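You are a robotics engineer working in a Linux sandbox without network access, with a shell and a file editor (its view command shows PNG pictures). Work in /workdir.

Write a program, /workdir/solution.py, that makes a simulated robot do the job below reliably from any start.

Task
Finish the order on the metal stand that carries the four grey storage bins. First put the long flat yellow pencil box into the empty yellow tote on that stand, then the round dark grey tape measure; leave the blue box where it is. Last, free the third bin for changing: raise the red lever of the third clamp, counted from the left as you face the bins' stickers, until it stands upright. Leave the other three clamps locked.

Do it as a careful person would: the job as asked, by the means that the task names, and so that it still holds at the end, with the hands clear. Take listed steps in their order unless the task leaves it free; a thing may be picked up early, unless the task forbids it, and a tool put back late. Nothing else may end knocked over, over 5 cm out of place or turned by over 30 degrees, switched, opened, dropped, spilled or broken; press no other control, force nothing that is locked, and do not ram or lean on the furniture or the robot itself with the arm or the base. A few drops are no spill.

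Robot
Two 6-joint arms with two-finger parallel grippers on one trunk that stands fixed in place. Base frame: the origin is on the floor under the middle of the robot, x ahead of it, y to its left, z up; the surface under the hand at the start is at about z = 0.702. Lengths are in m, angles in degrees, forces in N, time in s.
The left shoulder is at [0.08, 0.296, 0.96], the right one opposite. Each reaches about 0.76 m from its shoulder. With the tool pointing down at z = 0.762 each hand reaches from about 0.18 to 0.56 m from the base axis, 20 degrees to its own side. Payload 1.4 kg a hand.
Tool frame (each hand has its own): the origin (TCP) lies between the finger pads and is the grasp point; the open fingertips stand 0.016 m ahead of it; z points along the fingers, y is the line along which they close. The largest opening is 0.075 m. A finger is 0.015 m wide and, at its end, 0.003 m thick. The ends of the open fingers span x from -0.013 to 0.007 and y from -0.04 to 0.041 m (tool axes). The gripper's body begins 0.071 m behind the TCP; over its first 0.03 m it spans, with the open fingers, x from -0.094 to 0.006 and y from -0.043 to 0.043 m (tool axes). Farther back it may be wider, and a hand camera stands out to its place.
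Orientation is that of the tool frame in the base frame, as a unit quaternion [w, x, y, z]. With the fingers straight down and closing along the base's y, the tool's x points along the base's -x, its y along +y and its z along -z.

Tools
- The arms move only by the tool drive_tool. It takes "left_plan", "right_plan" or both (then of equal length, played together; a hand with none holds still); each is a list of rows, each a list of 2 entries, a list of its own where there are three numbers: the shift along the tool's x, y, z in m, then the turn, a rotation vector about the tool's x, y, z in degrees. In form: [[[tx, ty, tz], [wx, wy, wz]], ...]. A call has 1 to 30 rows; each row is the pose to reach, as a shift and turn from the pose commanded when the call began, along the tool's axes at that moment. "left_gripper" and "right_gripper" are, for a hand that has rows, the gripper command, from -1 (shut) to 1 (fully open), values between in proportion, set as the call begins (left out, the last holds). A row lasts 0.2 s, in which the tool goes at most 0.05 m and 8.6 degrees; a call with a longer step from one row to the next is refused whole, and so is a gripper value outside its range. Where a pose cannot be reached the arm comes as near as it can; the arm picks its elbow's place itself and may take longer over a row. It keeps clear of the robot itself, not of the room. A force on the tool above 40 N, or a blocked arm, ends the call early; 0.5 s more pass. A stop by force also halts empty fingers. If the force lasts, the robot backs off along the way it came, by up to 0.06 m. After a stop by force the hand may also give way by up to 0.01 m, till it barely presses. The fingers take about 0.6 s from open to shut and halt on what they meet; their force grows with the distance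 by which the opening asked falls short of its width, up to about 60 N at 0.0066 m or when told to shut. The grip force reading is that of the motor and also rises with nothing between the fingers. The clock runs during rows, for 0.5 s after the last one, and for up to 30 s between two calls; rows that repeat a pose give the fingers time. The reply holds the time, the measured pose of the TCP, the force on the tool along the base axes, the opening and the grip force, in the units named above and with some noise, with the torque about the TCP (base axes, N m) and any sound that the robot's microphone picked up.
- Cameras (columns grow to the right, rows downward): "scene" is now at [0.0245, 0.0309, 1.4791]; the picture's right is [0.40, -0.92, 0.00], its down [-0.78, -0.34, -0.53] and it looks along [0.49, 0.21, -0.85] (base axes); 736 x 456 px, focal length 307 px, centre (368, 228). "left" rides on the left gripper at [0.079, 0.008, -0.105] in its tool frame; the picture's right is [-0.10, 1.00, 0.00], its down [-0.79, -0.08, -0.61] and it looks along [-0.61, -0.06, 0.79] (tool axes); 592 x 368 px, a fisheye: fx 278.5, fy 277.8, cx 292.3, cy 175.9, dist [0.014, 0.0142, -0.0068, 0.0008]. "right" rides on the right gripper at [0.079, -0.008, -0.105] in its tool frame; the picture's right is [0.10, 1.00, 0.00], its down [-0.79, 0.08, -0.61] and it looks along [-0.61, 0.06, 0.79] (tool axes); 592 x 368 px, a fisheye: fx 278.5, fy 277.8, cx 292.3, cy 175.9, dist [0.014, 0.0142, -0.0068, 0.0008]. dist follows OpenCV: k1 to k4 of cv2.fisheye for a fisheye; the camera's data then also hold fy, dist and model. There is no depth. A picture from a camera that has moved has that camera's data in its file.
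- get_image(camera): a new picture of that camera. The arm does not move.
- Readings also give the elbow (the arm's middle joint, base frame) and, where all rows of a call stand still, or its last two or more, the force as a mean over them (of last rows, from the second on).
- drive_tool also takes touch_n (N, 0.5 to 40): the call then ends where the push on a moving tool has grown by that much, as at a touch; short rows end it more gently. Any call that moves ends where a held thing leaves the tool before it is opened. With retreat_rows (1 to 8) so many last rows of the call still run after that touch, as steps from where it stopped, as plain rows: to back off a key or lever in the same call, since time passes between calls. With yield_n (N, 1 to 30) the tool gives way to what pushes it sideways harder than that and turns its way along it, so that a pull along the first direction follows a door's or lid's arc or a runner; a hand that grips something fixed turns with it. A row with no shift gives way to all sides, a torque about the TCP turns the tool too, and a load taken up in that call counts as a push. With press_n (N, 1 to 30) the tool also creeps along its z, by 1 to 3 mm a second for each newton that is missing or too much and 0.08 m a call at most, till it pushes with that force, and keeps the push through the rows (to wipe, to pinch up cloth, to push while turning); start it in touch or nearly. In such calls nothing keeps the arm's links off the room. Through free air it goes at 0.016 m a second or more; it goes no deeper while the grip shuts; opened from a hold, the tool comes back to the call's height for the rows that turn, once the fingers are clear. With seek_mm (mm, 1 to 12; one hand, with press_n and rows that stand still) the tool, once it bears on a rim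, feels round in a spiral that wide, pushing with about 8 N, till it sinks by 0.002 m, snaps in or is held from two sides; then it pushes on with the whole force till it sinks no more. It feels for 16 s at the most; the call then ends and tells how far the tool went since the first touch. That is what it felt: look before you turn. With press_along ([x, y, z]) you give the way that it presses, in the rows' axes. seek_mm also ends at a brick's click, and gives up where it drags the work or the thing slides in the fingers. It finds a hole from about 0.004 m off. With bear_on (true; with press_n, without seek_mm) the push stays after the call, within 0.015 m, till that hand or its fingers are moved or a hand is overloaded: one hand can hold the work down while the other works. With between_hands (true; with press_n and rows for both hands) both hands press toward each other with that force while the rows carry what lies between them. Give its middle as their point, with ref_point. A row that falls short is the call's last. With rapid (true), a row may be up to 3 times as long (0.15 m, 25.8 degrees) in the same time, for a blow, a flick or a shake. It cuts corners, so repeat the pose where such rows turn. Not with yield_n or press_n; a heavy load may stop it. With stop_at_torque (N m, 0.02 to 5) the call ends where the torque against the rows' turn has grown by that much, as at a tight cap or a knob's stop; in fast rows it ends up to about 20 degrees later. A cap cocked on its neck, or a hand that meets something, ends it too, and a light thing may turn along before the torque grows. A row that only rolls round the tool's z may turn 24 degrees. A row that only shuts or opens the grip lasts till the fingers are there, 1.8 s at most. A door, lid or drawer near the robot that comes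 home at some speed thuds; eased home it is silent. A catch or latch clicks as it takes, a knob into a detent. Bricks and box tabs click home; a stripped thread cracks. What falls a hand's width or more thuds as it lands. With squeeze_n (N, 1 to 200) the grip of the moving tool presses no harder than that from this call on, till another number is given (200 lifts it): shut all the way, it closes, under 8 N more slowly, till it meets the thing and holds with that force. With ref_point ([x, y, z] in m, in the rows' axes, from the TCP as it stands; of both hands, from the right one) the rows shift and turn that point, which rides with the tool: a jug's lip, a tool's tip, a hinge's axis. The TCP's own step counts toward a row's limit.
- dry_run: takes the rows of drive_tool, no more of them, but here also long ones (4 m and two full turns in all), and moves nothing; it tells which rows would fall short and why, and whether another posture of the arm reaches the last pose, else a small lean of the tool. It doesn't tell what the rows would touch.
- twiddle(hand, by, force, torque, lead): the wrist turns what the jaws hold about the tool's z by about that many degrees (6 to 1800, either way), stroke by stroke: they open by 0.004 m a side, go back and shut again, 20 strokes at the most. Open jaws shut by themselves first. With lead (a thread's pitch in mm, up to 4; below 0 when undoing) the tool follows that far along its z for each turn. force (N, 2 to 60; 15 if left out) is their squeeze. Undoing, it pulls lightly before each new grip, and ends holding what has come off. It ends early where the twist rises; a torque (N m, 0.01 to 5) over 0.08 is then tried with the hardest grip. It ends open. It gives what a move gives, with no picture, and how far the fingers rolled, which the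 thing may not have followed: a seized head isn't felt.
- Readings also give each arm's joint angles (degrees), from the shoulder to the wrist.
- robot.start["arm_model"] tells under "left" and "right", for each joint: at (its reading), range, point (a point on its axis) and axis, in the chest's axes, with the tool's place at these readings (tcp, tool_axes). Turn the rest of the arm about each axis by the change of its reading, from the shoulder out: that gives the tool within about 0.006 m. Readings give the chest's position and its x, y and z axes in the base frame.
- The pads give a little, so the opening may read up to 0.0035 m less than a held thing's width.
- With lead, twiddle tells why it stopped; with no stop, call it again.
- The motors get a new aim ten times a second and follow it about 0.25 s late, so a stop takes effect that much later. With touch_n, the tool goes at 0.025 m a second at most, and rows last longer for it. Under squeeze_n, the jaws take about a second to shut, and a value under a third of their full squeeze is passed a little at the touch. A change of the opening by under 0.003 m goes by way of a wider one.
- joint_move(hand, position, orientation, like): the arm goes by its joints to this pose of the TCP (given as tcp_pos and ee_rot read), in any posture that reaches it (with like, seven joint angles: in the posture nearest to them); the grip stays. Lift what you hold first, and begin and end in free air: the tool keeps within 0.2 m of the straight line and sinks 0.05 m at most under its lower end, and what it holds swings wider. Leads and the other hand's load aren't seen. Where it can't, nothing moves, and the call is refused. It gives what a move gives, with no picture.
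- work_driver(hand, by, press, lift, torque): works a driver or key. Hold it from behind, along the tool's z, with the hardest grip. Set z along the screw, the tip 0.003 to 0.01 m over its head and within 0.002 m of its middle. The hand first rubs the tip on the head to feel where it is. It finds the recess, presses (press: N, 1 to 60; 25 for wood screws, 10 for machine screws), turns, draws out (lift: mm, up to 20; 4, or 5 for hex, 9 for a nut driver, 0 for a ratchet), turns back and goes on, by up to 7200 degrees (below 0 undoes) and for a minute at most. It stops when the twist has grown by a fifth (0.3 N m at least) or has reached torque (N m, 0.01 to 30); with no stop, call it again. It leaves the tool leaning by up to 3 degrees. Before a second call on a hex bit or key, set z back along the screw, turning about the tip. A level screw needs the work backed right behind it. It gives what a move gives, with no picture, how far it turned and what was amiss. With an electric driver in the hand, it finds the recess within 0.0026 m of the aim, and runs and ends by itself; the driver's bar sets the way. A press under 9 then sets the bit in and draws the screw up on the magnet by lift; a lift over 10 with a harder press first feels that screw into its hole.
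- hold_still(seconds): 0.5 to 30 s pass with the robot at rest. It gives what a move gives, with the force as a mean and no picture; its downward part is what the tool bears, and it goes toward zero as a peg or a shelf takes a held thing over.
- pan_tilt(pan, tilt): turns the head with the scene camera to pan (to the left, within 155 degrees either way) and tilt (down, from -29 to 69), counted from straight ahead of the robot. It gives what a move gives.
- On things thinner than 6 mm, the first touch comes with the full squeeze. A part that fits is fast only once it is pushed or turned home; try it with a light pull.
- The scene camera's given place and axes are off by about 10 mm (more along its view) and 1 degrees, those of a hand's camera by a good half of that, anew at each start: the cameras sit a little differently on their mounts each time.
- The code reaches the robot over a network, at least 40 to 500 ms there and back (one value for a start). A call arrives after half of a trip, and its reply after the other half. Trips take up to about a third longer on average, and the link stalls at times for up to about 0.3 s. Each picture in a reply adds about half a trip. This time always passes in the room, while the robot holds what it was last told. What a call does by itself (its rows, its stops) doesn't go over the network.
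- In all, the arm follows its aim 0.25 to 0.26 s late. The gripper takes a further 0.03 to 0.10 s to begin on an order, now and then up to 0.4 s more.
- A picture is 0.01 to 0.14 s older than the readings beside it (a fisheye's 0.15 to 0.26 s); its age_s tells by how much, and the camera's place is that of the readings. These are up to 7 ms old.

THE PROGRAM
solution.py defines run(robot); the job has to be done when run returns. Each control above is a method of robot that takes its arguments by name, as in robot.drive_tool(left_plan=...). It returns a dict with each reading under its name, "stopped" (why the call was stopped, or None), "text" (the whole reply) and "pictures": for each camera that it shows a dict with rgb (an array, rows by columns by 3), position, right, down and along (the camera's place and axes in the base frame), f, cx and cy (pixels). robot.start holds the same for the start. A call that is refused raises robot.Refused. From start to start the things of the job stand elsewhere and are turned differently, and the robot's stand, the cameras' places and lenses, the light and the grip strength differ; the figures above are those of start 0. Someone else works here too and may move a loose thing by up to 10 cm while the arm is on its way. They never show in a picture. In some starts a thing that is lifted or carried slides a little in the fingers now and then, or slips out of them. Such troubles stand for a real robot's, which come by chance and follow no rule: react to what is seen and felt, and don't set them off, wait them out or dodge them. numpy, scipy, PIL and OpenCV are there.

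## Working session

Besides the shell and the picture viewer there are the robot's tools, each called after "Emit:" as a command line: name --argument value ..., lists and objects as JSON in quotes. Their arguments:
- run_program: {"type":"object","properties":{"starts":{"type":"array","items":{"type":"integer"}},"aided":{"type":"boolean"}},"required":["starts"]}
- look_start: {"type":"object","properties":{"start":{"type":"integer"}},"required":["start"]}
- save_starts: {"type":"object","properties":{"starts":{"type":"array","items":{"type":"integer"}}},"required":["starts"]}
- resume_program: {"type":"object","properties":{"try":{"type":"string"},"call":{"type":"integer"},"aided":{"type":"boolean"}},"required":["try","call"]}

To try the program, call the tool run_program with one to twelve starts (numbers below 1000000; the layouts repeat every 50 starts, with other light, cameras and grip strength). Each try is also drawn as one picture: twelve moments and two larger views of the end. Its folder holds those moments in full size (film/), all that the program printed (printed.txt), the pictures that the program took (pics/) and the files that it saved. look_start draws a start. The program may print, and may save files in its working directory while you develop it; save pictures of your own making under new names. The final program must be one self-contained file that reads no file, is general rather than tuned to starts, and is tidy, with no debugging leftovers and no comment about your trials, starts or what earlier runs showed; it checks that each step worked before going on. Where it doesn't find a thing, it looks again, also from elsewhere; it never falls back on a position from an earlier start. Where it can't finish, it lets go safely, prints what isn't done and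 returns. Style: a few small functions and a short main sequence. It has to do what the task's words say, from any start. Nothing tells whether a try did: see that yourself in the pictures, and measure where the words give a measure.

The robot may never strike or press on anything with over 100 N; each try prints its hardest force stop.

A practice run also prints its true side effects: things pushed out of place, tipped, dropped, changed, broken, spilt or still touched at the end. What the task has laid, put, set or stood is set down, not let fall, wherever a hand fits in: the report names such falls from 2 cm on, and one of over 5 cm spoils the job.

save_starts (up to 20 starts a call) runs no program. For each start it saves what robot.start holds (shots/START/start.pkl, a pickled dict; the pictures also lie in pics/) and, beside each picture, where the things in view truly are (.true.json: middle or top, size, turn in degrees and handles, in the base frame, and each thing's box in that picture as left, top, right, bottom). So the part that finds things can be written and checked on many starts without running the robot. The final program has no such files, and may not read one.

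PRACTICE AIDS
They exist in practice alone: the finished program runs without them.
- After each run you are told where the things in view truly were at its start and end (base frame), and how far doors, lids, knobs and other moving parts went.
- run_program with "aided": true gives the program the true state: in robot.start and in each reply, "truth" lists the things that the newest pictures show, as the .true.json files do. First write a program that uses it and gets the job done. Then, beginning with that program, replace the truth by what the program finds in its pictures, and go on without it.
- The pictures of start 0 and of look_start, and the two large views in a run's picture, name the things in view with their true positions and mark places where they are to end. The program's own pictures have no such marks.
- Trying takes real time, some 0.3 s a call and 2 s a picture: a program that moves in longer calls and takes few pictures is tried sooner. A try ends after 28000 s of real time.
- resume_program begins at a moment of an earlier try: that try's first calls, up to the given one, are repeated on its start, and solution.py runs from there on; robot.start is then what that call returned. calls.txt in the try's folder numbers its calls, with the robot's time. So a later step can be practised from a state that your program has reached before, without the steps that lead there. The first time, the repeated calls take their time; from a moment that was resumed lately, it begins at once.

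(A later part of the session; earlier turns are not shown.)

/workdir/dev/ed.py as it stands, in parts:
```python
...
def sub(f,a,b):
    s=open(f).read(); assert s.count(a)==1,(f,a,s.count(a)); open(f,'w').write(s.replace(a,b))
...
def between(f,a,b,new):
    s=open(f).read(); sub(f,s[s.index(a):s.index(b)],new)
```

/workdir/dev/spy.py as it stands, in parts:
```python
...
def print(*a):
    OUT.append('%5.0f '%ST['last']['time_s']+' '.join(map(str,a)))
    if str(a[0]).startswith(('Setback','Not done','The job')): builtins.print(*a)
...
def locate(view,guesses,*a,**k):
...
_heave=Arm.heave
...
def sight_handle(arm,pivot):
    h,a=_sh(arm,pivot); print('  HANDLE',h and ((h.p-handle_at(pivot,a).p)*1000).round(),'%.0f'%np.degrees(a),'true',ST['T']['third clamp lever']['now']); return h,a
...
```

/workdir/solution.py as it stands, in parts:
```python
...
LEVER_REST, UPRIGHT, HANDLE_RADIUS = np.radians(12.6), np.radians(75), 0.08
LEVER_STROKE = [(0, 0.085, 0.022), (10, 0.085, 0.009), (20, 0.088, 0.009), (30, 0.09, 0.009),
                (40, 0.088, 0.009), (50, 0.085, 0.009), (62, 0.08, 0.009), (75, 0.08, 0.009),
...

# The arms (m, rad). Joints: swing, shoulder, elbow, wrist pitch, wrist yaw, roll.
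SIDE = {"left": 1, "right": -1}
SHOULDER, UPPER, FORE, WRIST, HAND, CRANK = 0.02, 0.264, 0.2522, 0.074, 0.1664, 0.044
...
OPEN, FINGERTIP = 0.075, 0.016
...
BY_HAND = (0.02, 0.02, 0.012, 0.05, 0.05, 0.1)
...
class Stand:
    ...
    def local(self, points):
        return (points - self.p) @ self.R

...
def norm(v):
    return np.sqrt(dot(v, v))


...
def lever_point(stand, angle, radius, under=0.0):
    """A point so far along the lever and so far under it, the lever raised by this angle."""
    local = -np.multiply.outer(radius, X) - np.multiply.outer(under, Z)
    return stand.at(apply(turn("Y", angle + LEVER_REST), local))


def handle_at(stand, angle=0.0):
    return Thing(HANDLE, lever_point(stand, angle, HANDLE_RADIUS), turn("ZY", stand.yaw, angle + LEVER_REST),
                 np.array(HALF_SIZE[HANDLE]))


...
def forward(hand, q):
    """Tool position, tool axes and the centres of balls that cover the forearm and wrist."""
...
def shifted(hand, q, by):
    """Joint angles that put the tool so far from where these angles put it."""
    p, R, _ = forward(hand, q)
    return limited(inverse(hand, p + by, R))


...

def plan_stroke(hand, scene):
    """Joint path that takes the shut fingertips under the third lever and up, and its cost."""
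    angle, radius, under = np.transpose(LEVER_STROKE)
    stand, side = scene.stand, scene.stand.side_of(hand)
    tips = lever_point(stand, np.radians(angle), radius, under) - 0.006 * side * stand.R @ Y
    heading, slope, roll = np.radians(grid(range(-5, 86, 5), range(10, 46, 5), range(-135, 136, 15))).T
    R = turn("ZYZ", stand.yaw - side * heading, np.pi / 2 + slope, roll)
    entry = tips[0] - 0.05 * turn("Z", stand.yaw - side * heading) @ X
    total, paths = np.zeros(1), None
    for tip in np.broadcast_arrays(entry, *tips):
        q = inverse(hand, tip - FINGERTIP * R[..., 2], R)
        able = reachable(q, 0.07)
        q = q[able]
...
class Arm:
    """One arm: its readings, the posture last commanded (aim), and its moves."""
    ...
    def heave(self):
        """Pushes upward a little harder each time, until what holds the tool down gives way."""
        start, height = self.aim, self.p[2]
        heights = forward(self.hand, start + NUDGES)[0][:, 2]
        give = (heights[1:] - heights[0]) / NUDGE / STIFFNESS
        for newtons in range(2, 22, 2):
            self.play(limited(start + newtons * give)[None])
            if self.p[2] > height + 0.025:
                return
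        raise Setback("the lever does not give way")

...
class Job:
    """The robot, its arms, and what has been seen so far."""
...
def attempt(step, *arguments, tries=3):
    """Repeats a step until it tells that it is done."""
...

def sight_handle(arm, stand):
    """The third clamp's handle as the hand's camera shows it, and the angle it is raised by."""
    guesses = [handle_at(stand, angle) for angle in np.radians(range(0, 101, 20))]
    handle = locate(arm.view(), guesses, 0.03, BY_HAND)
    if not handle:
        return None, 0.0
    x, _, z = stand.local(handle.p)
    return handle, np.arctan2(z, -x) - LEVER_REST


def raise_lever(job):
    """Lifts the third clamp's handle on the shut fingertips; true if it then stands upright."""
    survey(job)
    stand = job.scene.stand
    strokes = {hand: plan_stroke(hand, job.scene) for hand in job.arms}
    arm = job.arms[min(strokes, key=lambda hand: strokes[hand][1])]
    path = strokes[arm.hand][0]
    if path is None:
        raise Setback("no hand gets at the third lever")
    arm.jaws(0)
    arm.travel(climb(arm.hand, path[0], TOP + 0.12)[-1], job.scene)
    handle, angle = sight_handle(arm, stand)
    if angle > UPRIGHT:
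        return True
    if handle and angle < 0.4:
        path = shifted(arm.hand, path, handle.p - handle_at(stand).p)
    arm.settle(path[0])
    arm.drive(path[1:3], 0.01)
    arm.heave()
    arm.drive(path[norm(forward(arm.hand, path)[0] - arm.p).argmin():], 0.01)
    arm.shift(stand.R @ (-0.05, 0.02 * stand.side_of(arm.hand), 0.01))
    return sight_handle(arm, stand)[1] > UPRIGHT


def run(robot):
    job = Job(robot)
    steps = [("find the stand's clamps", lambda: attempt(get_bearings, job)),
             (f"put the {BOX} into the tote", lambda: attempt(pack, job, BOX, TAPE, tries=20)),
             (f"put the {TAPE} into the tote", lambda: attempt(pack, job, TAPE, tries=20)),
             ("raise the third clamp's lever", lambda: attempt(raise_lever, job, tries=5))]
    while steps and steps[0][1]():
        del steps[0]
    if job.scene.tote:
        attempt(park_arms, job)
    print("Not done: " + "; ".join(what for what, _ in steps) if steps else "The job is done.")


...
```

```bash
cd /workdir && cat src/c_vision.py; for f in dev/spy.py dev/lever_job.py dev/lever_job4.py dev/lv.py dev/ed.py; do echo "### $f"; cat $f; done; ls runs | tail -20
```

```text
# ---------------------------------------------------------------- vision

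class Camera:
    """A picture's camera; mount is the shift and turn by which it sits off its given place."""

    def __init__(self, picture, mount):
        axes = np.stack([picture["right"], picture["down"], picture["along"]], 1)
        self.place = picture["position"] + axes @ mount[:3]
        self.axes = axes @ cv2.Rodrigues(mount[3:])[0]
        self.focal = np.array([picture["f"], picture.get("fy", picture["f"])])
        self.centre = np.array([picture["cx"], picture["cy"]]) - 0.5
        self.bend = np.r_[picture["dist"][::-1], 1] if picture.get("model") == "fisheye" else None

    def pixels(self, points):
        local = (points - self.place) @ self.axes
        if self.bend is None:
            scale = 1 / np.maximum(local[..., 2], 0.01)
        else:
            off = norm(local[..., :2]) + 1e-9
            angle = np.arctan2(off, local[..., 2])
            scale = angle * np.polyval(self.bend, angle ** 2) / off
        return self.centre + self.focal * local[..., :2] * scale[..., None]

    def scale(self, points):
        """Pixels to the metre at these points."""
        return self.focal[0] / norm(points - self.place)

    def at_height(self, pixels, z):
        flat = (pixels - self.centre) / self.focal
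        off = angle = norm(flat)[..., None] + 1e-9
        for _ in range(4):
            angle = np.arctan(off) if self.bend is None else off / np.polyval(self.bend, angle ** 2)
        rays = np.concatenate([flat / off * np.sin(angle), np.cos(angle)], -1) @ self.axes.T
        return self.place + rays * (z - self.place[2]) / np.minimum(rays[..., 2:], -1e-3)


class View(Camera):
    """A camera with its picture, the colour cast taken out, and a mask of what is hidden in it."""

    def __init__(self, picture, mount=np.zeros(6)):
        super().__init__(picture, mount)
        self.picture = picture
        rgb = cv2.GaussianBlur(picture["rgb"].astype(np.float32), (0, 0), 0.7) + 1
        grey = rgb[(rgb.min(-1) > 0.75 * rgb.max(-1)) & (rgb.max(-1) < 245)
                   & (rgb[..., 1] > np.percentile(rgb[..., 1], 75))]
        self.rgb = rgb / (np.median(grey / grey.mean(-1, keepdims=True), 0) if len(grey) > 10000 else 1)
        self.hidden = np.ones(rgb.shape[:2], np.uint8)
        self.hidden[3:-3, 3:-3] = 0

    def cue(self, name):
        """An image in which the named thing is brighter than its surroundings, by about one."""
        r, g, b = np.moveaxis(self.rgb, -1, 0)
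        if name == TAPE:
            light = self.rgb.max(-1) + np.maximum(r - b, 0)
            return -np.log(np.minimum(light, np.percentile(light, 78)) + 5)
        if name == BOX:
            return 5 * np.maximum(np.minimum(r - b, 1.5 * (g - b)), -5) / np.percentile(g, 85)
        colours = {TOTE: np.minimum(r, g) - b, BLUE: 2.5 * (b - r), HANDLE: r - g - 2 * np.maximum(g - b, 0)}
        return np.clip(2.2 * colours[name] / (self.rgb.mean(-1) + 15), 0, 1)

    def cover(self, points, margin=1):
        """A mask of the convex shape that these points span."""
        chords = np.linspace(points[:, None], points, 5).reshape(-1, 3)
        hull = cv2.convexHull(np.clip(self.pixels(chords), -2000, 2000).round().astype(np.int32))
        mask = cv2.fillConvexPoly(np.zeros_like(self.hidden), hull, 1)
        return cv2.polylines(mask, [hull], True, 1, 2 * margin - 1)


def sample(image, pixels):
    return map_coordinates(image, [pixels[..., 1], pixels[..., 0]], order=1, mode="nearest")


def contrast(cue, pixels, outward, span=1.5):
    return sample(cue, pixels - span * outward) - sample(cue, pixels + span * outward)


def corners(thing):
    """Points that span a thing's shape."""
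    local = grid((-1, 1), (-1, 1), (-1, 1)) * thing.half
    if thing.name == TAPE:
        arc = np.linspace(0, np.pi, 11)
        arch = np.vstack([np.c_[np.cos(arc), np.sin(arc)], grid((-1, 1), [-0.7]), grid((-0.8, 0.8), [-1])])
        local = np.array([(x, side, z) for x, z in arch for side in (-1, 1)])
        local = local[:, [0, 1, 2] if thing.half[2] > thing.half[1] else [0, 2, 1]] * thing.half
    if thing.name == TOTE:
        local[:, :2] -= np.sign(local[:, :2]) * (TOTE_CORNER + TOTE_TAPER * (local[:, 2:] < 0))
        local = (local[:, None] + TOTE_CORNER * turn("Z", np.arange(16) * np.pi / 8) @ X).reshape(-1, 3)
    return thing.p + local @ thing.R.T


def trace(camera, line, count):
    """Points spread along a line as the camera sees it, and the way across it in the picture."""
    along = np.r_[0, np.cumsum(norm(np.diff(camera.pixels(line), axis=0)))]
    at = (np.arange(count) + 0.5) / count * along[-1]
    points = resample(line, along, at)
    way = camera.pixels(resample(line, along, at + 0.05)) - camera.pixels(points)
    return points, way[:, ::-1] * (1, -1) / (norm(way)[:, None] + 1e-9)


def outline(camera, thing, count=90):
    """Points along a thing's outline, and the way outward in the picture."""
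    points = corners(thing)
    sight = points - camera.place
    axis = (sight / norm(sight)[:, None]).mean(0)
    across = np.cross(axis, camera.axes[:, 0])
    flat = sight @ np.c_[np.cross(across, axis), across] / np.maximum(sight @ axis, 0.01)[:, None]
    ring = cv2.convexHull(flat.astype(np.float32), returnPoints=False).ravel()
    return trace(camera, points[np.r_[ring, ring[0]]], count)


def tape_likeness(view, cue, tape):
    """What speaks for a tape measure within this outline (a light hub) less what does not (yellow)."""
    long, wide, high = tape.R.T
    face, up = (high, wide) if tape.tipped else (wide, high)
    angles = np.arange(12)[:, None] * np.pi / 6
    facing = face @ (view.place - tape.p) / norm(view.place - tape.p)
    ring = tape.p + tape.half.min() * face * np.sign(facing)
    ring = ring + 0.022 * (np.cos(angles) * long + np.sin(angles) * up)
    case = sample(cue, view.pixels(tape.p + 0.7 * (corners(tape) - tape.p)))
    hub = np.percentile(case, 70) - np.percentile(sample(cue, view.pixels(ring)), 70)
    inside = view.cover(tape.p + 0.8 * (corners(tape) - tape.p))
    yellow = inside & (view.hidden == 0) & (view.cue(TOTE) > 0.4)
    return min(0.5 * hub, 0.1 + 0.4 * abs(facing)) - 2 * yellow.sum() / (inside.sum() + 1)


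def fit(view, cue, guess, doubt, reaches):
    """Draws a thing's outline onto the edges in the picture.

    doubt is how far the guess may be off (shift in m, then turn in rad) and reaches how many
    pixels to search in each round.
    """
    change, thing = np.zeros(6), guess

    def moved(change):
        shift, spin = (change * doubt).reshape(2, 3)
        return replace(guess, p=guess.p + shift, R=cv2.Rodrigues(spin)[0] @ guess.R)

    def misses(change):
        trial = moved(change)
        return dot(view.pixels(trial.p + local @ trial.R.T) - edges, outward)

    for reach in reaches:
        points, outward = outline(view, thing)
        pixels, local = view.pixels(points), (points - thing.p) @ thing.R
        offsets = np.linspace(-reach, reach, 41)
        probes = pixels[:, None] + offsets[:, None] * outward[:, None]
        steps = contrast(cue, probes, outward[:, None]) * (sample(view.hidden, probes) == 0)
        edges = pixels + offsets[(steps * (1 - 0.5 * (offsets / reach) ** 2)).argmax(1), None] * outward
        weight = np.clip((steps.max(1) - 0.08) / 0.25, 0, 1) * (sample(view.hidden, pixels) == 0)
        for _ in range(3):
            miss = misses(change)
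            slope = np.stack([misses(change + step) - miss for step in 1e-3 * np.eye(6)]) / 1e-3
            pull = slope * weight / (1 + (3 * miss / reach) ** 2) / (2 + reach / 2) ** 2
            change = change - np.linalg.solve(pull @ slope.T + np.eye(6), pull @ miss + change)
        thing = moved(change)
    points, outward = outline(view, thing)
    pixels = view.pixels(points)
    steps = contrast(cue, pixels, outward, max(0.0025 * view.scale(thing.p), 1.5))
    found = np.where(sample(view.hidden, pixels), 0.3, np.tanh(steps / 0.5))
    return replace(thing, share=found.mean() + (tape_likeness(view, cue, thing) if thing.name == TAPE else 0))


def locate(view, guesses, spread, doubt, cue=None):
    """The thing that shows best within spread metres of any of these guesses, or None."""
    if not guesses:
        return None
    cue = view.cue(guesses[0].name) if cue is None else cue
    shifts = grid(*[np.linspace(-spread, spread, 25)] * 2, (-0.012, 0, 0.012) if doubt is BY_HAND else [0])
    blur = max(spread / 15 * view.scale(guesses[0].p), 0.8)
    slopes = np.array(np.gradient(cv2.GaussianBlur(cue, (0, 0), blur))[::-1])
    slopes *= (view.hidden == 0) / np.sqrt((slopes ** 2).sum(0) + (0.1 / blur) ** 2)
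    ranked = [(0, guesses[0])]
    for guess in guesses:
        points, outward = outline(view, guess, 60)
        pixels = view.pixels(points + shifts[:, None])
        rise = sample(slopes[0], pixels) @ outward[:, 0] + sample(slopes[1], pixels) @ outward[:, 1]
        ranked.append((rise.min(), replace(guess, p=guess.p + shifts[rise.argmin()])))
    ranked.sort(key=lambda entry: entry[0])
    fits = [fit(view, cue, guess, doubt, np.geomspace(5 * blur, 2, 5)) for tipped in (False, True)
            for guess in [guess for _, guess in ranked if guess.tipped == tipped][:4]]
    thing = max(fits, key=lambda thing: thing.share - 0.1 * thing.tipped)
    return thing if thing.share > (0.33 if thing.name == TOTE else 0.42) else None


def blobs(view, mask, height, least_area):
    """Where the patches of a mask lie, taken to be at that height; the largest first."""
    _, _, stats, centres = cv2.connectedComponentsWithStats(mask.astype(np.uint8))
    places = view.at_height(centres[1:], height)
    areas = stats[1:, cv2.CC_STAT_AREA] * ((places - view.place) @ view.axes[:, 2] / view.focal[0]) ** 2
    return [places[i] for i in np.argsort(-areas) if areas[i] > least_area]


def red_handles(views):
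    """The red handles that show whole in these views, each as picture, pixel and rough place."""
    for view in views:
        for place in blobs(view, view.cue(HANDLE) > 0.9, TOP + PIVOT_HEIGHT + OUTER_HANDLES[0, 2], 6e-4):
            rim = view.pixels(place + BALL * (0.04, 0.04, 0))
            if norm(place[:2]) < 1.7 and not sample(view.hidden, rim).any():
                yield view.picture, view.pixels(place), place


def stand_between(first, last):
    """The x, y and yaw of a stand whose outer handles lie at these places."""
    yaw = np.arctan2(last[0] - first[0], first[1] - last[1])
    return np.r_[((first + last) / 2 - turn("Z", yaw) @ OUTER_HANDLES.mean(0))[:2], yaw]


def calibrate_head(views):
    """The head camera's mount and the stand, or no stand if an outer handle shows too seldom."""
    seen, span = list(red_handles(views)), norm(OUTER_HANDLES[0] - OUTER_HANDLES[1])
    guesses = [stand_between(first, last) for (_, _, first), (_, _, last) in product(seen, seen)
               if abs(norm(first - last) - span) < 0.12 and np.cross(last, first)[2] > 0]
    rough = np.median(guesses or [np.zeros(3)], 0)
    marks = [[(picture, pixel, handle) for picture, pixel, place in seen
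              if norm(Stand(*rough).at(handle) - place) < 0.13] for handle in OUTER_HANDLES]
    if not guesses or min(map(len, marks)) < 3:
        return np.zeros(6), None

    def misses(x):
        off = [Camera(picture, x[:6]).pixels(Stand(*x[6:]).at(handle)) - pixel
               for picture, pixel, handle in marks[0] + marks[1]]
        return np.r_[np.ravel(off), 0.2 * x[:6] / (0.01, 0.01, 0.02, 0.02, 0.02, 0.02)]

    best = least_squares(misses, np.r_[np.zeros(6), rough], loss="soft_l1", f_scale=0.4, x_scale=0.01).x
    return best[:6], Stand(*best[6:])


def finger_lines(p, R, gap):
    return [p + ((FINGER + gap / 2 * Y) * (1, side, 1))[::side] @ R.T for side in (-1, 1)]


MOUNT_SHIFTS = grid(*[np.arange(-0.0168, 0.017, 0.0012)] * 3)


def finger_match(picture, p, R):
    """How well the open fingers show where they should, for each shift of the hand camera."""
    view, score = View(picture), 0
    for line in finger_lines(p, R, OPEN):
        points, outward = trace(view, line, 30)
        pixels = view.pixels(points - (MOUNT_SHIFTS @ view.axes.T)[:, None])
        score += np.tanh(contrast(view.cue(TAPE), pixels, outward) / 0.5).sum(1)
    return score


def rough_places(view, name, region):
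    """Where patches with the named thing's colour lie in this region, if seen steeply enough."""
    cue, half = view.cue(name), HALF_SIZE[name]
    size = int(view.focal[0] * 0.02 / (view.place[2] - TOP)) | 1
    if name in (BOX, TAPE):
        cue = cv2.morphologyEx(cue, cv2.MORPH_TOPHAT, np.ones((5 * size, 5 * size)))
    cue = cue * (region & (view.hidden == 0))
    if name == TAPE:
        cue = cv2.blur(cue, (2 * size + 1, 2 * size + 1))  # face on, only a thin ring of it is dark
    mask = (cue > (0.3 if name in (BOX, TAPE) else 0.5)).astype(np.uint8)
    mask = cv2.morphologyEx(mask, cv2.MORPH_CLOSE, np.ones((size, size)))
    places = blobs(view, mask, TOP + half[2], 0.5 * half[0] * half[1])
    return [place for place in places if norm(place - view.place) < 1.7 * (view.place[2] - TOP)]


def ways_to_lie(name, places, yaw=0.0):
    """Guesses at these places: upright or tipped on its side, and turned any way from this yaw."""
    long, wide, high = HALF_SIZE[name]
    ways = [((long, wide, high), twist) for twist in range(-90, 90, 9)]
    if name in (BOX, TAPE):
        ways += [((long, high, wide), twist * (2 if name == TAPE else 1)) for twist in range(-90, 90, 9)]
    return [Thing(name, np.r_[place[:2], TOP + half[2]], turn("Z", yaw + np.radians(twist)), np.array(half))
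            for place, (half, twist) in product(places, ways)]


def find_things(view, stand, names):
    """Those of the named things that show on the stand's top."""
    top = view.cover(stand.at(grid((0.01 - PIVOT_TO_EDGE, 0), (-0.65, 0.8), (-PIVOT_HEIGHT, 0.02))))
    clamp = grid((-0.045, 0.1), (-0.022, 0.022), (-PIVOT_HEIGHT, 0.02))
    clamps = np.max([view.cover(stand.at(clamp + number * CLAMP_PITCH * Y)) for number in range(-1, 3)], 0)
    region, things = top & (1 - clamps), {}
    for name in names:
        places = rough_places(view, name, region)[:1 if name == TOTE else 3]
        thing = locate(view, ways_to_lie(name, places), 0.6 * max(HALF_SIZE[name]) + 0.01, ON_STAND)
        if not thing or name == TAPE and sample(clamps, view.pixels(thing.p[None])).any():
            continue
        things[name] = thing
        region &= 1 - view.cover(corners(thing), 2)
        if name == TOTE:
            view.hidden |= view.cover(corners(thing), 3)
    return things


def find_in_tote(view, scene, names):
    """Those of the named things that a view from above shows on the tote's floor."""
    places = scene.tote.p + grid((-0.035, 0.035), (-0.08, 0, 0.08), [0]) @ scene.tote.R.T
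    cues = {BOX: 1.5 * np.log(view.rgb[..., 0] + 5), TAPE: view.cue(TAPE)}
    things = [locate(view, ways_to_lie(name, places), 0.05, BY_HAND, cues[name]) for name in names]
    return {thing.name: thing for thing in things if thing and scene.in_tote(thing.p)}
### dev/spy.py


import pickle,time,traceback,builtins
OUT=[]; LOG=[]; ST={'T':{},'last':None,'tag':''}
def print(*a):
    OUT.append('%5.0f '%ST['last']['time_s']+' '.join(map(str,a)))
    if str(a[0]).startswith(('Setback','Not done','The job')): builtins.print(*a)
np.set_printoptions(precision=3,suppress=True,linewidth=170)
TN={BOX:BOX,TAPE:TAPE,BLUE:'stationery box',TOTE:'spare tote'}
class Spy:
    def __init__(s,r): s.r=r; s.start=r.start; s.Refused=r.Refused; ST['last']=r.start; s.see(r.start)
    def see(s,rep):
        for t in rep.get('truth',[]): ST['T'][t['name']]=t
    def __getattr__(s,n):
        def f(**k):
            rep=getattr(s.r,n)(**k); s.see(rep)
            if 'left_tcp_pos' in rep: ST['last']=rep
            ex=[l for l in rep['text'].split('\n') if not l.startswith(('left_','right_','chest','head','time_s','taken')) and 'joints allow' not in l and not l.startswith('stops so far')]
            if ex and n in('drive_tool','joint_move'): print('   !',ex)
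            if n=='drive_tool':
                h=[a for a in k if a.endswith('plan')][0][:-5]; F=np.array(rep[h+'_ft_force'])
                if norm(F)>22: print('   force',F,[x.name for x in traceback.extract_stack()][-6:-2])
            if n=='get_image':
                tag='/'.join(x.name for x in traceback.extract_stack() if x.name in('get_bearings','survey','tote_stays','extra','pick','set_down','raise_lever','look_at','look_in_tote','calibrate','lever_is_up'))
                LOG.append(dict(tag=tag+' '+ST['tag'],cam=k['camera'],pic=rep['pictures'][k['camera']],T=dict(ST['T']),last={a:b for a,b in ST['last'].items() if a not in('pictures','truth')}))
            return rep
        return f
_locate=locate
_fit=fit
def fit(view,*a):
    t=_fit(view,*a); view.share=max(view.share,t.share); return t
def locate(view,guesses,*a,**k):
    view.share=0; t=_locate(view,guesses,*a,**k)
    if guesses:
        n=guesses[0].name; tr=ST['T'].get(TN.get(n)); o=f'  #{len(LOG)-1} {LOG[-1]["cam"][0]} {n[:4]} {view.share:.2f}'; odd=t is None
        if t is not None and tr:
            d=(t.p-tr['centre'])*1000; dy=(np.degrees(t.yaw)-tr['yaw']+90)%180-90; odd=norm(d)>9 or abs(dy)>7
            o+=f' d{d.round()} {dy:.0f}'+'*'*int(t.tipped)+f' true {tr["centre"]} {tr["yaw"]} {tr["tilt"]}'
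        elif t is not None: o+=f' at {t.p} {np.degrees(t.yaw):.0f} up {-t.R[2,0]:.2f}'+'*'*int(t.tipped)
        if odd or view.bend is not None: print(o+(' NONE' if t is None else ''))
    return t
_plan=plan_move
def plan_move(*a):
    t0=time.process_time(); m=_plan(*a); ST['tag']=m.thing.name
    print('MOVE',m.thing.name,m.hand,'cost %.1f'%m.cost,'shift',m.grip_p[0,0],'lean %.0f bank %.0f'%(np.degrees(np.arcsin(m.grip_R[0,0,2])),np.degrees(m.origin[4])),'from',m.origin[:2],'to',m.goal[:3],'TOTE' if a[1].in_tote(m.goal) else '','%.0fs'%(time.process_time()-t0)); return m
_jaws=Arm.jaws
def jaws(s,g,*a):
    _jaws(s,g,*a)
    if g==0: print('  gap',s.gap,'grip',ST['last'][s.hand+'_grip_force'],'z %.3f'%s.p[2],'lag',((s.p-forward(s.hand,s.aim)[0])*1000).round())
Arm.jaws=jaws
_settle=Arm.settle
def settle(s,goal,*a):
    tr=[]; _d=s.drive; t=forward(s.hand,goal)[0]
    def d(*x): _d(*x); e=(s.p-t)*1000; tr.append('%.0f/%.0f'%(e@np.cross(Z,np.cross(s.R[:,1],Z)),e[2]))
    s.drive=d
    try: return _settle(s,goal,*a)
    finally: del s.drive; print('     settle',traceback.extract_stack()[-2].name,*tr)
Arm.settle=settle
_heave=Arm.heave
def heave(s):
    tr=[]; _d=s.drive; pv=np.array(ST['T']['third clamp lever']['pivot'])
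    def d(*x): tr.append(((s.p+FINGERTIP*s.R[:,2]-pv)*1000).round()); _d(*x)
    s.drive=d
    try: return _heave(s)
    finally: del s.drive; print('  heave',*tr,((s.p+FINGERTIP*s.R[:,2]-pv)*1000).round())
Arm.heave=heave
_anchor=Arm.anchor
def anchor(s):
    t=forward(s.hand,s.aim)[0]; a=s.p-t; _anchor(s); print('     anchor',(a*1000).round(),((s.p-t)*1000).round())
Arm.anchor=anchor
_sh=sight_handle
def sight_handle(arm,pivot):
    h,a=_sh(arm,pivot); print('  HANDLE',h and ((h.p-handle_at(pivot,a).p)*1000).round(),'%.0f'%np.degrees(a),'true',ST['T']['third clamp lever']['now']); return h,a
_ts=tote_stays
def tote_stays(job):
    r=_ts(job)
    for a in job.arms.values():
        if a.load:
            tr=ST['T'][TN[a.load.name]]; print('     load',((tr['centre']-a.p)@a.R*1000-a.load.p*1000).round(),'tilt',tr['tilt'])
    return r
_run=run
def run(real):
    try: _run(Spy(real))
    finally: open('out.txt','w').write('\n'.join(OUT)+'\n'); pickle.dump(LOG,open('log.pkl','wb')); pickle.dump(PL,open('plays.pkl','wb'))
_pp=plan_push
def plan_push(t,s):
    t0=time.process_time(); h,p=_pp(t,s); print('PUSH',h,t.p,*forward(h,p)[0],forward(h,p)[1][0,:,2],'%.1fs'%(time.process_time()-t0)); return h,p
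_run1=run
def run(real):
    for c in ('left','right','scene'):
        if c not in real.start.setdefault('pictures',{}):
            r=real.get_image(camera=c); real.start['pictures'][c]=r['pictures'][c]; real.start['truth']=real.start.get('truth',[])+r['truth']
    _run1(real)

PL=[]; _play=Arm.play
def play(s,post,**o):
    a,q=s.aim,s.q
    try: _play(s,post,**o)
    finally: PL.append(dict(hand=s.hand,aim0=a,q0=q,rows=post,q=s.q,load=bool(s.load),F=ST['last'][s.hand+'_ft_force'],stop=ST['last']['stopped'],t=ST['last']['time_s'],by=[(x.name,x.lineno) for x in traceback.extract_stack()][-6:-1]))
Arm.play=play

_cal=calibrate_head
def calibrate_head(v):
    m,s=_cal(v); print('CAL',len(v),s and ((s.p-ST['T']['third clamp lever']['pivot'])*1000).round(1),s and round(np.degrees(s.yaw),2)); return m,s
### dev/lever_job.py

def _run(robot):
    job=Job(robot); attempt(get_bearings,job); stand=job.scene.stand
    _p=Arm.play; on=[0]
    def play(s,post,**o):
        try: _p(s,post,**o)
        finally:
            tip=stand.local(s.p+FINGERTIP*s.R[:,2])
            if norm(tip)<.2:
                p,R,_=forward(s.hand,post[-1]); robot.get_image(camera=s.hand); robot.get_image(camera='scene')
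                print('#%d'%(len(LOG)-2),[x.name for x in traceback.extract_stack()][-3:-1],'tip',(tip*1000).round(),'aim',(stand.local(p+FINGERTIP*R[:,2])*1000).round(),'dq',np.degrees(s.q-post[-1]).round(1),'F',ST['last'][s.hand+'_ft_force'])
    Arm.play=play
    attempt(raise_lever,job,tries=1)
### dev/lever_job4.py

def _run(robot):
    job=Job(robot); stand=job.scene.stand=Stand(.7,-.07,0); job.scene.tote=resting(TOTE,.52,.254,np.radians(-90))
    arm=job.arms['right']; arm.anchor(); arm.jaws(0)
    path=shifted('right',plan_stroke('right',job.scene)[0],np.array(OFF))
    def show(t,aim):
        robot.get_image(camera='right')
        print(t,'tip',(stand.local(arm.p+FINGERTIP*arm.R[:,2])*1000).round(),'lag',((arm.p-forward('right',aim)[0])*1000).round(),'dq',np.degrees(arm.q-aim).round(1),'F',ST['last']['right_ft_force'],ST['T']['third clamp lever']['now'])
    for mode in MODES:
        arm.travel(climb('right',path[0],TOP+.12)[-1],job.scene); arm.anchor(); arm.settle(path[0]); arm.drive(path[1:3],.01); q=arm.aim; show(mode,q)
        heights = forward(arm.hand, q + NUDGES)[0][:, 2]
        give = (heights[1:] - heights[0]) / NUDGE / STIFFNESS
        try:
            if mode=='press':
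                r=arm.call(robot.drive_tool,right_plan=[[[0,0,0],[0,0,0]]]*25,press_n=12,press_along=(Z@arm.R).tolist()); show(r['stopped'],q)
                arm.aim=arm.q
            elif mode=='fast':
                arm.play(limited(q+np.array([[3.5],[7]])*give)); show('done',arm.aim)
            else:
                for n in np.arange(2,8,.5):
                    arm.drive(limited(q + n * give),.045); show(round(n,1),arm.aim)
                    if ST['T']['third clamp lever']['now']>20: break
        except Setback as e: show('stopped',arm.aim)
        if ST['T']['third clamp lever']['now']>20: break
        arm.drive(path[0],.01)
OFF=(-.015,-.009,.014); MODES=['slow','press','fast']
### dev/lv.py
exec(open('/workdir/dev/hv.py').read())
rows=[]
for r in sys.argv[1:]:
    L=pickle.load(open(f'runs/{r}/log.pkl','rb'))
    ii=[i for i in range(len(L)-1) if L[i]['cam']!='scene' and L[i+1]['cam']=='scene' and L[i+1]['tag'].strip()=='raise_lever'][1:6]
    a=[];b=[]
    for i in ii:
        im=cv2.resize(L[i]['pic']['rgb'][:,112:480,::-1],(256,256),interpolation=cv2.INTER_AREA); cv2.putText(im,str(i),(4,14),0,.5,(0,255,255)); a.append(im)
        v=View(L[i+1]['pic']); x,y=v.pixels(np.array(L[i]['T']['third clamp lever']['pivot'])-.1*X).astype(int)
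        b.append(cv2.resize(L[i+1]['pic']['rgb'][y-40:y+40,x-30:x+50,::-1],(256,256),interpolation=cv2.INTER_CUBIC))
    z=[np.zeros((256,256,3),np.uint8)]*(5-len(a)); rows+=a+z+b+z
sheet(rows,5,'/tmp/a.png')
### dev/ed.py
import os; os.chdir('/workdir')
def sub(f,a,b):
    s=open(f).read(); assert s.count(a)==1,(f,a,s.count(a)); open(f,'w').write(s.replace(a,b))
A,B,C,D,E='src/a_head.py src/b_plan.py src/c_vision.py src/d_arm.py src/e_job.py'.split()

def between(f,a,b,new):
    s=open(f).read(); sub(f,s[s.index(a):s.index(b)],new)
043_start226
043_start227
043_start228
043_start229
044_start230
044_start231
044_start232
044_start233
044_start234
044_start235
044_start236
044_start237
044_start238
044_start239
045_start233
046_start238
047_start233
048_start238
049_start238
050_start238
```

```bash
cd /workdir && sed -i "s/^OFF=.*/OFF=(-.015,-.001,.014); MODES=['press','fast','slow']/" dev/lever_job4.py && cat src/[a-e]_*.py dev/spy.py dev/lever_job4.py > solution.py; cat runs/050_start238/out.txt | cut -c1-220; grep -h -i blocked runs/04[4-9]_start238/*.txt | sort | uniq -c | cut -c1-400 | head
```

```text
  240      anchor [ 0. -0.  0.] [-0.  0. -0.]
  242   gap 0.0 grip 12.0 z 1.044 lag [ 0.  0. -0.]
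  251      anchor [ 3. -1.  5.] [ 3. -1.  5.]
  255      settle _run 2/-2 -1/1 -0/1 0/-1
  258 slow tip [-102.   -6.   21.] lag [ -5.  -3. -16.] dq [-0.   0.3  0.   3.3 -0.2  0. ] F [1.7, -0.1, -1.0] -0.0
  259 2.0 tip [-101.   -7.   23.] lag [-12.  -7. -36.] dq [-0.2  0.9  0.6  5.8 -0.1  0.4] F [2.3, 1.6, -2.8] 0.2
  260 2.5 tip [-101.   -6.   24.] lag [-13.  -7. -41.] dq [-0.   1.2  0.6  6.1 -0.2  0.5] F [0.0, -0.5, -3.4] 0.7
  260 3.0 tip [-102.   -5.   25.] lag [-15.  -6. -45.] dq [ 0.1  1.3  0.9  6.4 -0.3  0.8] F [-1.5, -1.0, -5.6] 0.9
  261 3.5 tip [-101.   -6.   27.] lag [-16.  -8. -49.] dq [-0.   1.5  1.1  6.8 -0.2  0.9] F [-1.1, -0.4, -4.2] 1.7
  262 4.0 tip [-93.  -4.  49.] lag [-10.  -6. -33.] dq [-0.1  1.6  0.8  3.  -0.2  0.6] F [-0.5, 0.3, -3.9] 98.3
      1   262    ! ['stopped in row 1 (right hand): the arm was blocked (hand on something outside); the commanded pose is now the measured one']
      1   299    ! ['stopped in row 1 (right hand): the arm was blocked (hand on something outside); the commanded pose is now the measured one']
      1   299 Setback: stopped in row 1 (right hand): the arm was blocked (hand on something outside); the commanded pose is now the measured one
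      6 Setback: stopped in row 1 (right hand): the arm was blocked (hand on something outside); the commanded pose is now the measured one
```

Emit:
resume_program --try "044_start238" --call 164 --aided true

```text
start 238: the program ran to its end; ended at 263 s after 14 calls; force stops 0; side effects: none; picture: runs/051_start238/film.png
truly, at the start (base frame, m): pencil box middle [0.573, -0.133, 0.714], turned 93.0 degrees; spare tote middle [0.52, 0.254, 0.822], turned -90.0 degrees; tape measure middle [0.529, 0.065, 0.735], turned -63.0 degrees; third clamp lever middle [0.64, -0.072, 0.743], turned to -0.0 degrees (shut 0.0, open 100.0); stationery box middle [0.47, -0.276, 0.724], turned -90.0 degrees; fourth clamp lever middle [0.64, -0.556, 0.743], turned to -0.0 degrees (shut 0.0, open 100.0); third clamp plunger middle [0.747, -0.072, 0.73], slid to 0.0004 (shut -0.001, open 0.024)
truly, at the end (base frame, m): pencil box middle [0.535, 0.239, 0.718], turned 14.0 degrees; spare tote middle [0.52, 0.254, 0.822], turned -90.0 degrees; tape measure middle [0.447, 0.285, 0.739], turned -17.0 degrees; third clamp lever middle [0.723, -0.072, 0.787], turned to 99.2 degrees (shut 0.0, open 100.0); third clamp plunger middle [0.725, -0.072, 0.73], slid to 0.0218 (shut -0.001, open 0.024); third clamp tip middle [0.772, -0.072, 0.73], slid to -0.0 (shut 0.0, open 0.005); stationery box middle [0.47, -0.276, 0.724], turned -90.0 degrees; cotton pad box middle [0.935, -0.012, 0.81], turned -88.0 degrees; tissue box middle [0.945, -0.157, 0.807], turned -97.0 degrees
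truly, parts that move: third clamp lever turns from 0 (shut) to 100 (open) degrees: -0 at the start, -0 to 99.2 on the way, 99.2 at the end; fourth clamp lever turns from 0 (shut) to 100 (open) degrees: -0 at the start, -0 to -0 on the way, -0 at the end; third clamp plunger slides from -1 (shut) to 24 (open) mm: 0.4 at the start, 0.4 to 21.8 on the way, 21.8 at the end; third clamp tip slides from 0 (shut) to 5 (open) mm: 2 at the start, -0 to 2 on the way, -0 at the end
```

```bash
cd /workdir && cat runs/051_start238/out.txt | cut -c1-320
```

```text
  240      anchor [ 0. -0.  0.] [ 0.  0. -0.]
  242   gap 0.0 grip 12.1 z 1.044 lag [ 0.  1. -0.]
  251      anchor [ 3. -2.  5.] [ 3. -2.  5.]
  254      settle _run 2/-3 -0/2 -0/-0
  257 press tip [-103.    2.   21.] lag [ -5.  -3. -16.] dq [ 0.   0.3  0.1  3.1 -0.3  0.1] F [1.7, 1.0, -1.8] -0.0
  263 None tip [-101.    2.  113.] lag [-4. -3. 75.] dq [ -0.  -15.6   6.4   9.2  -0.1   0.4] F [3.1, 0.5, -2.8] 99.2
```

```bash
cd /workdir && cat > /tmp/e.py <<'EOF'
exec(open('/workdir/dev/ed.py').read())
between(A,'LEVER_STROKE =','\n# The arms (m, rad)','''LEVER_STROKE = [  # the fingertips: degrees up; m along the lever, under it and across its middle
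    (0, 0.085, 0.022, 0.013), (10, 0.085, 0.009, 0.013), (20, 0.088, 0.009, 0.012), (30, 0.09, 0.009, 0.011),
    (40, 0.088, 0.009, 0.01), (50, 0.085, 0.009, 0.009), (62, 0.08, 0.009, 0.008), (75, 0.08, 0.009, 0.007),
    (88, 0.08, 0.009, 0.006)]
''')
sub(B,'def plan_stroke(hand, scene):','def plan_stroke(hand, scene, deeper):')
sub(B,'angle, radius, under = np.transpose','angle, radius, under, across = np.transpose')
sub(B,"- 0.006 * side * stand.R @ Y","- np.outer(across + deeper, side * stand.R @ Y)")
sub(B,"tips = lever_point(stand, np.radians(angle), radius, under) - np.outer(across + deeper, side * stand.R @ Y)",
"tips = lever_point(stand, np.radians(angle), radius, under) - np.outer(across + deeper, side * stand.R @ Y)")
sub(D,"range(2, 22, 2)","np.arange(1, 12, 0.5)")
between(E,'def sight_handle','def raise_lever','''def sight_handle(arm, stand):
    """How far aside of its place the hand's camera shows the third handle, and by what angle raised."""
    view = arm.view()
    guesses = [handle_at(stand, angle) for angle in np.radians(range(0, 101, 20))]
    handle = locate(view, guesses, 0.03, BY_HAND) or guesses[0]
    sight, expected = handle.p - view.place, guesses[0].p - view.place
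    x, _, z = stand.local(handle.p)
    return sight * norm(expected) / norm(sight) - expected, np.arctan2(z, -x) - LEVER_REST


''')
sub(E,'def raise_lever(job):','def raise_lever(job, deeper):')
sub(E,'plan_stroke(hand, job.scene)','plan_stroke(hand, job.scene, deeper)')
sub(E,'handle, angle = sight_handle','aside, angle = sight_handle')
sub(E,'''if handle and angle < 0.4:
        path = shifted(arm.hand, path, handle.p - handle_at(stand).p)''','''if angle < 0.4:
        path = shifted(arm.hand, path, aside)''')
sub(E,'''lambda: attempt(raise_lever, job, tries=5))]''','''
              lambda: any(attempt(raise_lever, job, deeper, tries=2) for deeper in (0, 0.01, -0.008)))]''')
sub(E,'lever", \n','lever",\n')
EOF
python /tmp/e.py
python - <<'EOF'
exec(open('/workdir/dev/ed.py').read())
between('dev/spy.py','_heave=Arm.heave','_anchor=Arm.anchor','''_heave=Arm.heave
def heave(s):
    tr=[]; _d=s.play; pv=np.array(ST['T']['third clamp lever']['pivot'])
    def d(*x,**k): tr.append((((s.p+FINGERTIP*s.R[:,2]-pv)*1000).round(),np.degrees(s.q-s.aim).round(1),round(1000*norm(s.p-forward(s.hand,s.aim)[0])))); _d(*x,**k)
    s.play=d
    try: return _heave(s)
    finally: del s.play; print('  HEAVE',s.hand,np.degrees(s.q).round(),'n',len(tr),tr[0][0],*tr[-1],((s.p+FINGERTIP*s.R[:,2]-pv)*1000).round())
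Arm.heave=heave
''')
sub('dev/spy.py',"h and ((h.p-handle_at(pivot,a).p)*1000).round()","(h*1000).round()")
EOF
cat > dev/lever_job5.py <<'EOF'

def _run(robot):
    job=Job(robot); attempt(get_bearings,job)
    print('Setback RESULT',attempt(raise_lever,job,0,tries=1))
EOF
awk 'length>112{print FILENAME": "FNR}' src/*.py
cat src/[a-e]_*.py dev/spy.py dev/lever_job5.py > solution.py
```

```text
(no output)
```

Emit:
resume_program --try "044_start238" --call 164 --aided true

```text
start 238: the program ran to its end; ended at 296 s after 40 calls; force stops 0; side effects: none; picture: runs/052_start238/film.png
truly, at the start (base frame, m): pencil box middle [0.573, -0.133, 0.714], turned 93.0 degrees; spare tote middle [0.52, 0.254, 0.822], turned -90.0 degrees; tape measure middle [0.529, 0.065, 0.735], turned -63.0 degrees; third clamp lever middle [0.64, -0.072, 0.743], turned to -0.0 degrees (shut 0.0, open 100.0); stationery box middle [0.47, -0.276, 0.724], turned -90.0 degrees; fourth clamp lever middle [0.64, -0.556, 0.743], turned to -0.0 degrees (shut 0.0, open 100.0); third clamp plunger middle [0.747, -0.072, 0.73], slid to 0.0004 (shut -0.001, open 0.024)
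truly, at the end (base frame, m): pencil box middle [0.535, 0.239, 0.718], turned 14.0 degrees; spare tote middle [0.52, 0.254, 0.822], turned -90.0 degrees; tape measure middle [0.447, 0.285, 0.739], turned -17.0 degrees; third clamp lever middle [0.64, -0.072, 0.743], turned to -0.0 degrees (shut 0.0, open 100.0); third clamp plunger middle [0.747, -0.072, 0.73], slid to 0.0004 (shut -0.001, open 0.024); third clamp tip middle [0.791, -0.072, 0.73], slid to 0.002 (shut 0.0, open 0.005); stationery box middle [0.47, -0.276, 0.724], turned -90.0 degrees; cotton pad box middle [0.935, -0.012, 0.81], turned -88.0 degrees; tissue box middle [0.945, -0.157, 0.808], turned -97.0 degrees
truly, parts that move: third clamp lever turns from 0 (shut) to 100 (open) degrees: -0 at the start, -0 to 0.5 on the way, -0 at the end; fourth clamp lever turns from 0 (shut) to 100 (open) degrees: -0 at the start, -0 to -0 on the way, -0 at the end; third clamp plunger slides from -1 (shut) to 24 (open) mm: 0.4 at the start, 0.4 to 0.4 on the way, 0.4 at the end; second clamp lever turns from 0 (shut) to 100 (open) degrees: -0 at the start, -0 to -0 on the way, -0 at the end; second clamp plunger slides from -1 (shut) to 24 (open) mm: 0.4 at the start, 0.4 to 0.4 on the way, 0.4 at the end; second clamp tip slides from 0 (shut) to 5 (open) mm: 2 at the start, 2 to 2 on the way, 2 at the end; third clamp tip slides from 0 (shut) to 5 (open) mm: 2 at the start, 2 to 2 on the way, 2 at the end
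Setback: stopped in row 1 (right hand): the arm was blocked (hand on something outside); the commanded pose is now the measured one
Setback RESULT False
```

Emit:
resume_program --try "044_start233" --call 96 --aided true

```text
start 233: the program ran to its end; ended at 219 s after 42 calls; force stops 0; side effects: none; picture: runs/053_start233/film.png
truly, at the start (base frame, m): pencil box middle [0.455, -0.167, 0.714], turned -47.0 degrees; spare tote middle [0.488, 0.163, 0.822], turned 96.0 degrees; tape measure middle [0.493, -0.03, 0.735], turned 34.0 degrees; third clamp lever middle [0.64, -0.022, 0.743], turned to -0.0 degrees (shut 0.0, open 100.0); stationery box middle [0.545, -0.32, 0.724], turned -90.0 degrees; fourth clamp lever middle [0.64, -0.506, 0.743], turned to -0.0 degrees (shut 0.0, open 100.0)
truly, at the end (base frame, m): pencil box middle [0.501, 0.184, 0.718], turned -7.0 degrees; spare tote middle [0.488, 0.163, 0.822], turned 96.0 degrees; tape measure middle [0.41, 0.125, 0.739], turned -158.0 degrees; third clamp lever middle [0.723, -0.022, 0.787], turned to 99.2 degrees (shut 0.0, open 100.0); third clamp plunger middle [0.725, -0.022, 0.73], slid to 0.0218 (shut -0.001, open 0.024); third clamp tip middle [0.772, -0.022, 0.73], slid to -0.0 (shut 0.0, open 0.005); stationery box middle [0.545, -0.32, 0.724], turned -90.0 degrees; cotton pad box middle [0.935, 0.038, 0.81], turned -88.0 degrees; tissue box middle [0.945, -0.107, 0.807], turned -97.0 degrees
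truly, parts that move: third clamp lever turns from 0 (shut) to 100 (open) degrees: -0 at the start, -0 to 99.2 on the way, 99.2 at the end; fourth clamp lever turns from 0 (shut) to 100 (open) degrees: -0 at the start, -0 to -0 on the way, -0 at the end; second clamp lever turns from 0 (shut) to 100 (open) degrees: -0 at the start, -0 to -0 on the way, -0 at the end; third clamp plunger slides from -1 (shut) to 24 (open) mm: 0.4 at the start, 0.4 to 21.8 on the way, 21.8 at the end; third clamp tip slides from 0 (shut) to 5 (open) mm: 2 at the start, -0 to 2.1 on the way, -0 at the end
Setback RESULT True
```

```bash
cd /workdir && grep -E "HANDLE|HEAVE|RESULT|red |Setback" runs/05[23]_*/out.txt | cut -c1-260
```

```text
runs/052_start238/out.txt:  284   #9 r red  0.87 at [ 0.611 -0.079  0.762] 0 up 0.19
runs/052_start238/out.txt:  284   HANDLE [-4.  5.  3.] 7 true -0.0
runs/052_start238/out.txt:  296    ! ['stopped in row 1 (right hand): the arm was blocked (hand on something outside); the commanded pose is now the measured one']
runs/052_start238/out.txt:  296   HEAVE right [ 26.  65. 106. -56.   8. -92.] n 6 [-93.  15.   6.] [-92.  15.   9.] [ 0.   1.9  1.   6.3 -0.4  1.2] 55 [-97.  13.   0.]
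runs/052_start238/out.txt:  296 Setback: stopped in row 1 (right hand): the arm was blocked (hand on something outside); the commanded pose is now the measured one
runs/052_start238/out.txt:  296 Setback RESULT False
runs/053_start233/out.txt:  201   #9 r red  0.95 at [ 0.622 -0.024  0.759] -2 up 0.20
runs/053_start233/out.txt:  201   HANDLE [4. 2. 6.] 8 true -0.0
runs/053_start233/out.txt:  213   HEAVE right [ 28.  67.  98. -62.  11. -78.] n 6 [-88.  10.   1.] [-87.  11.   7.] [ 0.   2.   1.5  6.7 -0.5  1. ] 63 [-74.  17.  47.]
runs/053_start233/out.txt:  218   #10 r red  0.95 at [ 0.728 -0.025  0.813] 180 up 0.93
runs/053_start233/out.txt:  218   HANDLE [ 97. -16.  67.] 96 true 99.2
runs/053_start233/out.txt:  218 Setback RESULT True
```

```bash
cd /workdir && sed -i "s/^OFF=.*/OFF=(.012,.002,.004); MODES=['press','fast','slow']/" dev/lever_job4.py && sed -i "s/plan_stroke('right',job.scene)/plan_stroke('right',job.scene,0)/" dev/lever_job4.py && cat src/[a-e]_*.py dev/spy.py dev/lever_job4.py > solution.py
cat dev/load.py; cat > dev/t22.py <<'EOF'
exec(open('/workdir/dev/load.py').read())
import glob,pickle
np.set_printoptions(precision=1,suppress=True,linewidth=170)
for f in sorted(glob.glob('/workdir/runs/*/plays.pkl')):
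    P=pickle.load(open(f,'rb'))
    H=[p for p in P if any(b[0]=='heave' for b in p['by'])]
    if not H: continue
    p=H[-1]; h=p['hand']
    print(f.split('/')[-2],h[0],len(H),np.degrees(p['q0']).round(),np.degrees(p['q0']-p['aim0'])[1:5],'->',np.degrees(p['q0']-p['rows'][-1])[1:5],'%.0f %.0f'%tuple(1000*norm(forward(h,p['q0'])[0]-forward(h,x)[0]) for x in(p['aim0'],p['rows'][-1])),'STOP' if p['stop'] else '')
EOF
python dev/t22.py | tail -50
```

```text
import json,pickle,sys,time,glob
for f in sorted(glob.glob('/workdir/src/[a-e]_*.py')): exec(compile(open(f).read(),f,'exec'))
np.set_printoptions(precision=3,suppress=True,linewidth=170)
NAMES={'pencil box':BOX,'tape measure':TAPE,'stationery box':BLUE,'spare tote':TOTE}
def scene_of(L):
    T={t['name']:t for t in L}
    piv=None
    for n,dy in(('third clamp lever',0),('fourth clamp lever',.484)):
        if n in T and piv is None:
            y=np.arctan2(-T[n]['axis'][0],T[n]['axis'][1]); piv=Stand(*(T[n]['pivot']+turn('Z',y)@Y*dy)[:2],y)
    it={v:Thing(v,np.array(T[k]['centre']),turn('Z',np.radians(T[k]['yaw'])),np.array(HALF_SIZE[v])) for k,v in NAMES.items() if k in T}
    return Scene(piv,it.pop(TOTE,None),it)
def true_scene(s):
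    return scene_of([t for c in ['scene','left','right'] for t in json.load(open(f'/workdir/shots/{s}/pics/000_{c}.true.json'))['things']])
def rpose(rep,h):
    return np.array(rep[h+'_tcp_pos']),Rotation.from_quat(np.roll(rep[h+'_ee_rot'],-1)).as_matrix()
def start(s): return pickle.load(open(f'/workdir/shots/{s}/start.pkl','rb'))
def logs(pat): 
    for f in sorted(glob.glob(f'/workdir/runs/{pat}/log.pkl')):
        L=pickle.load(open(f,'rb')); m,pv=calibrate_head([masked(e) for e in L if e['tag'].startswith('get_bear')])
        for e in L: e['run']=f.split('/')[-2]; e['mount']=m; e['pivot']=pv; yield e
def sheet(ims,cols,out='/workdir/dev/z.png'):
    ims=list(ims)
    while len(ims)%cols: ims.append(ims[0]*0)
    cv2.imwrite(out,np.vstack([np.hstack(ims[i:i+cols]) for i in range(0,len(ims),cols)]))
def bgr(v,g=1): return np.ascontiguousarray(np.clip((v.rgb[...,::-1]/255)**g*255,0,255).astype(np.uint8))

def arm_of(l,h):
    a=Arm.__new__(Arm); a.hand=h; a.load=None; a.note(l); return a

def masked(e,mount=np.zeros(6)):
    v=View(e['pic'],mount); v.hidden|=v.cover(PLATE + PLATE_HALF * grid((-1, 1), (-1, 1), (-1, 1)), 3)
    for h in SIDE: arm_of(e['last'],h).hide(v)
    return v
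037_start102 r 3 [  4.  78.  74. -42.  39.  63.] [ 2.1  1.3  3.6 -1.1] -> [ 3.   1.8  5.4 -1.6] 44 62 
037_start41 r 2 [ 13.  66. 110. -65.  25.  67.] [ 1.6  0.5  4.6 -0.8] -> [ 2.4  0.9  6.9 -1.2] 37 54 
037_start46 r 2 [ 26.  62. 120. -73.   8. -77.] [ 1.6  0.7  5.8 -0.5] -> [ 2.3  1.1  8.5 -0.4] 46 67 
038_start41 r 3 [ 13.  65. 110. -69.  26.  68.] [ 1.8  0.7  3.9 -0.4] -> [ 2.5  1.1  6.1 -0.8] 36 53 
039_start144 r 2 [-46.  58. 134. -74.  58.  50.] [ 0.5  0.2  0.4 -0.7] -> [ 1.   0.3  1.6 -1.6] 6 13 
039_start44 r 2 [-46.  59. 134. -73.  58.  49.] [ 0.7 -0.1  2.1 -0.8] -> [ 1.1  0.   3.3 -1.7] 10 17 
039_start94 r 4 [-47.  57. 134. -76.  60.  51.] [ 0.6  0.1  0.9 -0.2] -> [ 1.1  0.2  2.1 -1.1] 7 13 
045_start233 r 2 [ 26.  66. 101. -60.  12. -79.] [ 1.   1.2  4.3 -0.7] -> [ 1.8  1.7  7.  -0.7] 39 64 
046_start238 r 2 [ 26.  61. 111. -58.   4. -91.] [ 1.2  0.6  5.5 -0.3] -> [ 2.   1.1  8.1 -0.2] 40 63 STOP
052_start238 r 6 [ 26.  65. 106. -57.   8. -93.] [ 1.9  1.   6.3 -0.4] -> [ 2.1  1.1  7.  -0.4] 55 61 STOP
053_start233 r 6 [ 28.  68.  98. -57.  11. -78.] [ 2.   1.5  6.7 -0.5] -> [ 2.2  1.6  7.4 -0.5] 63 69 
```

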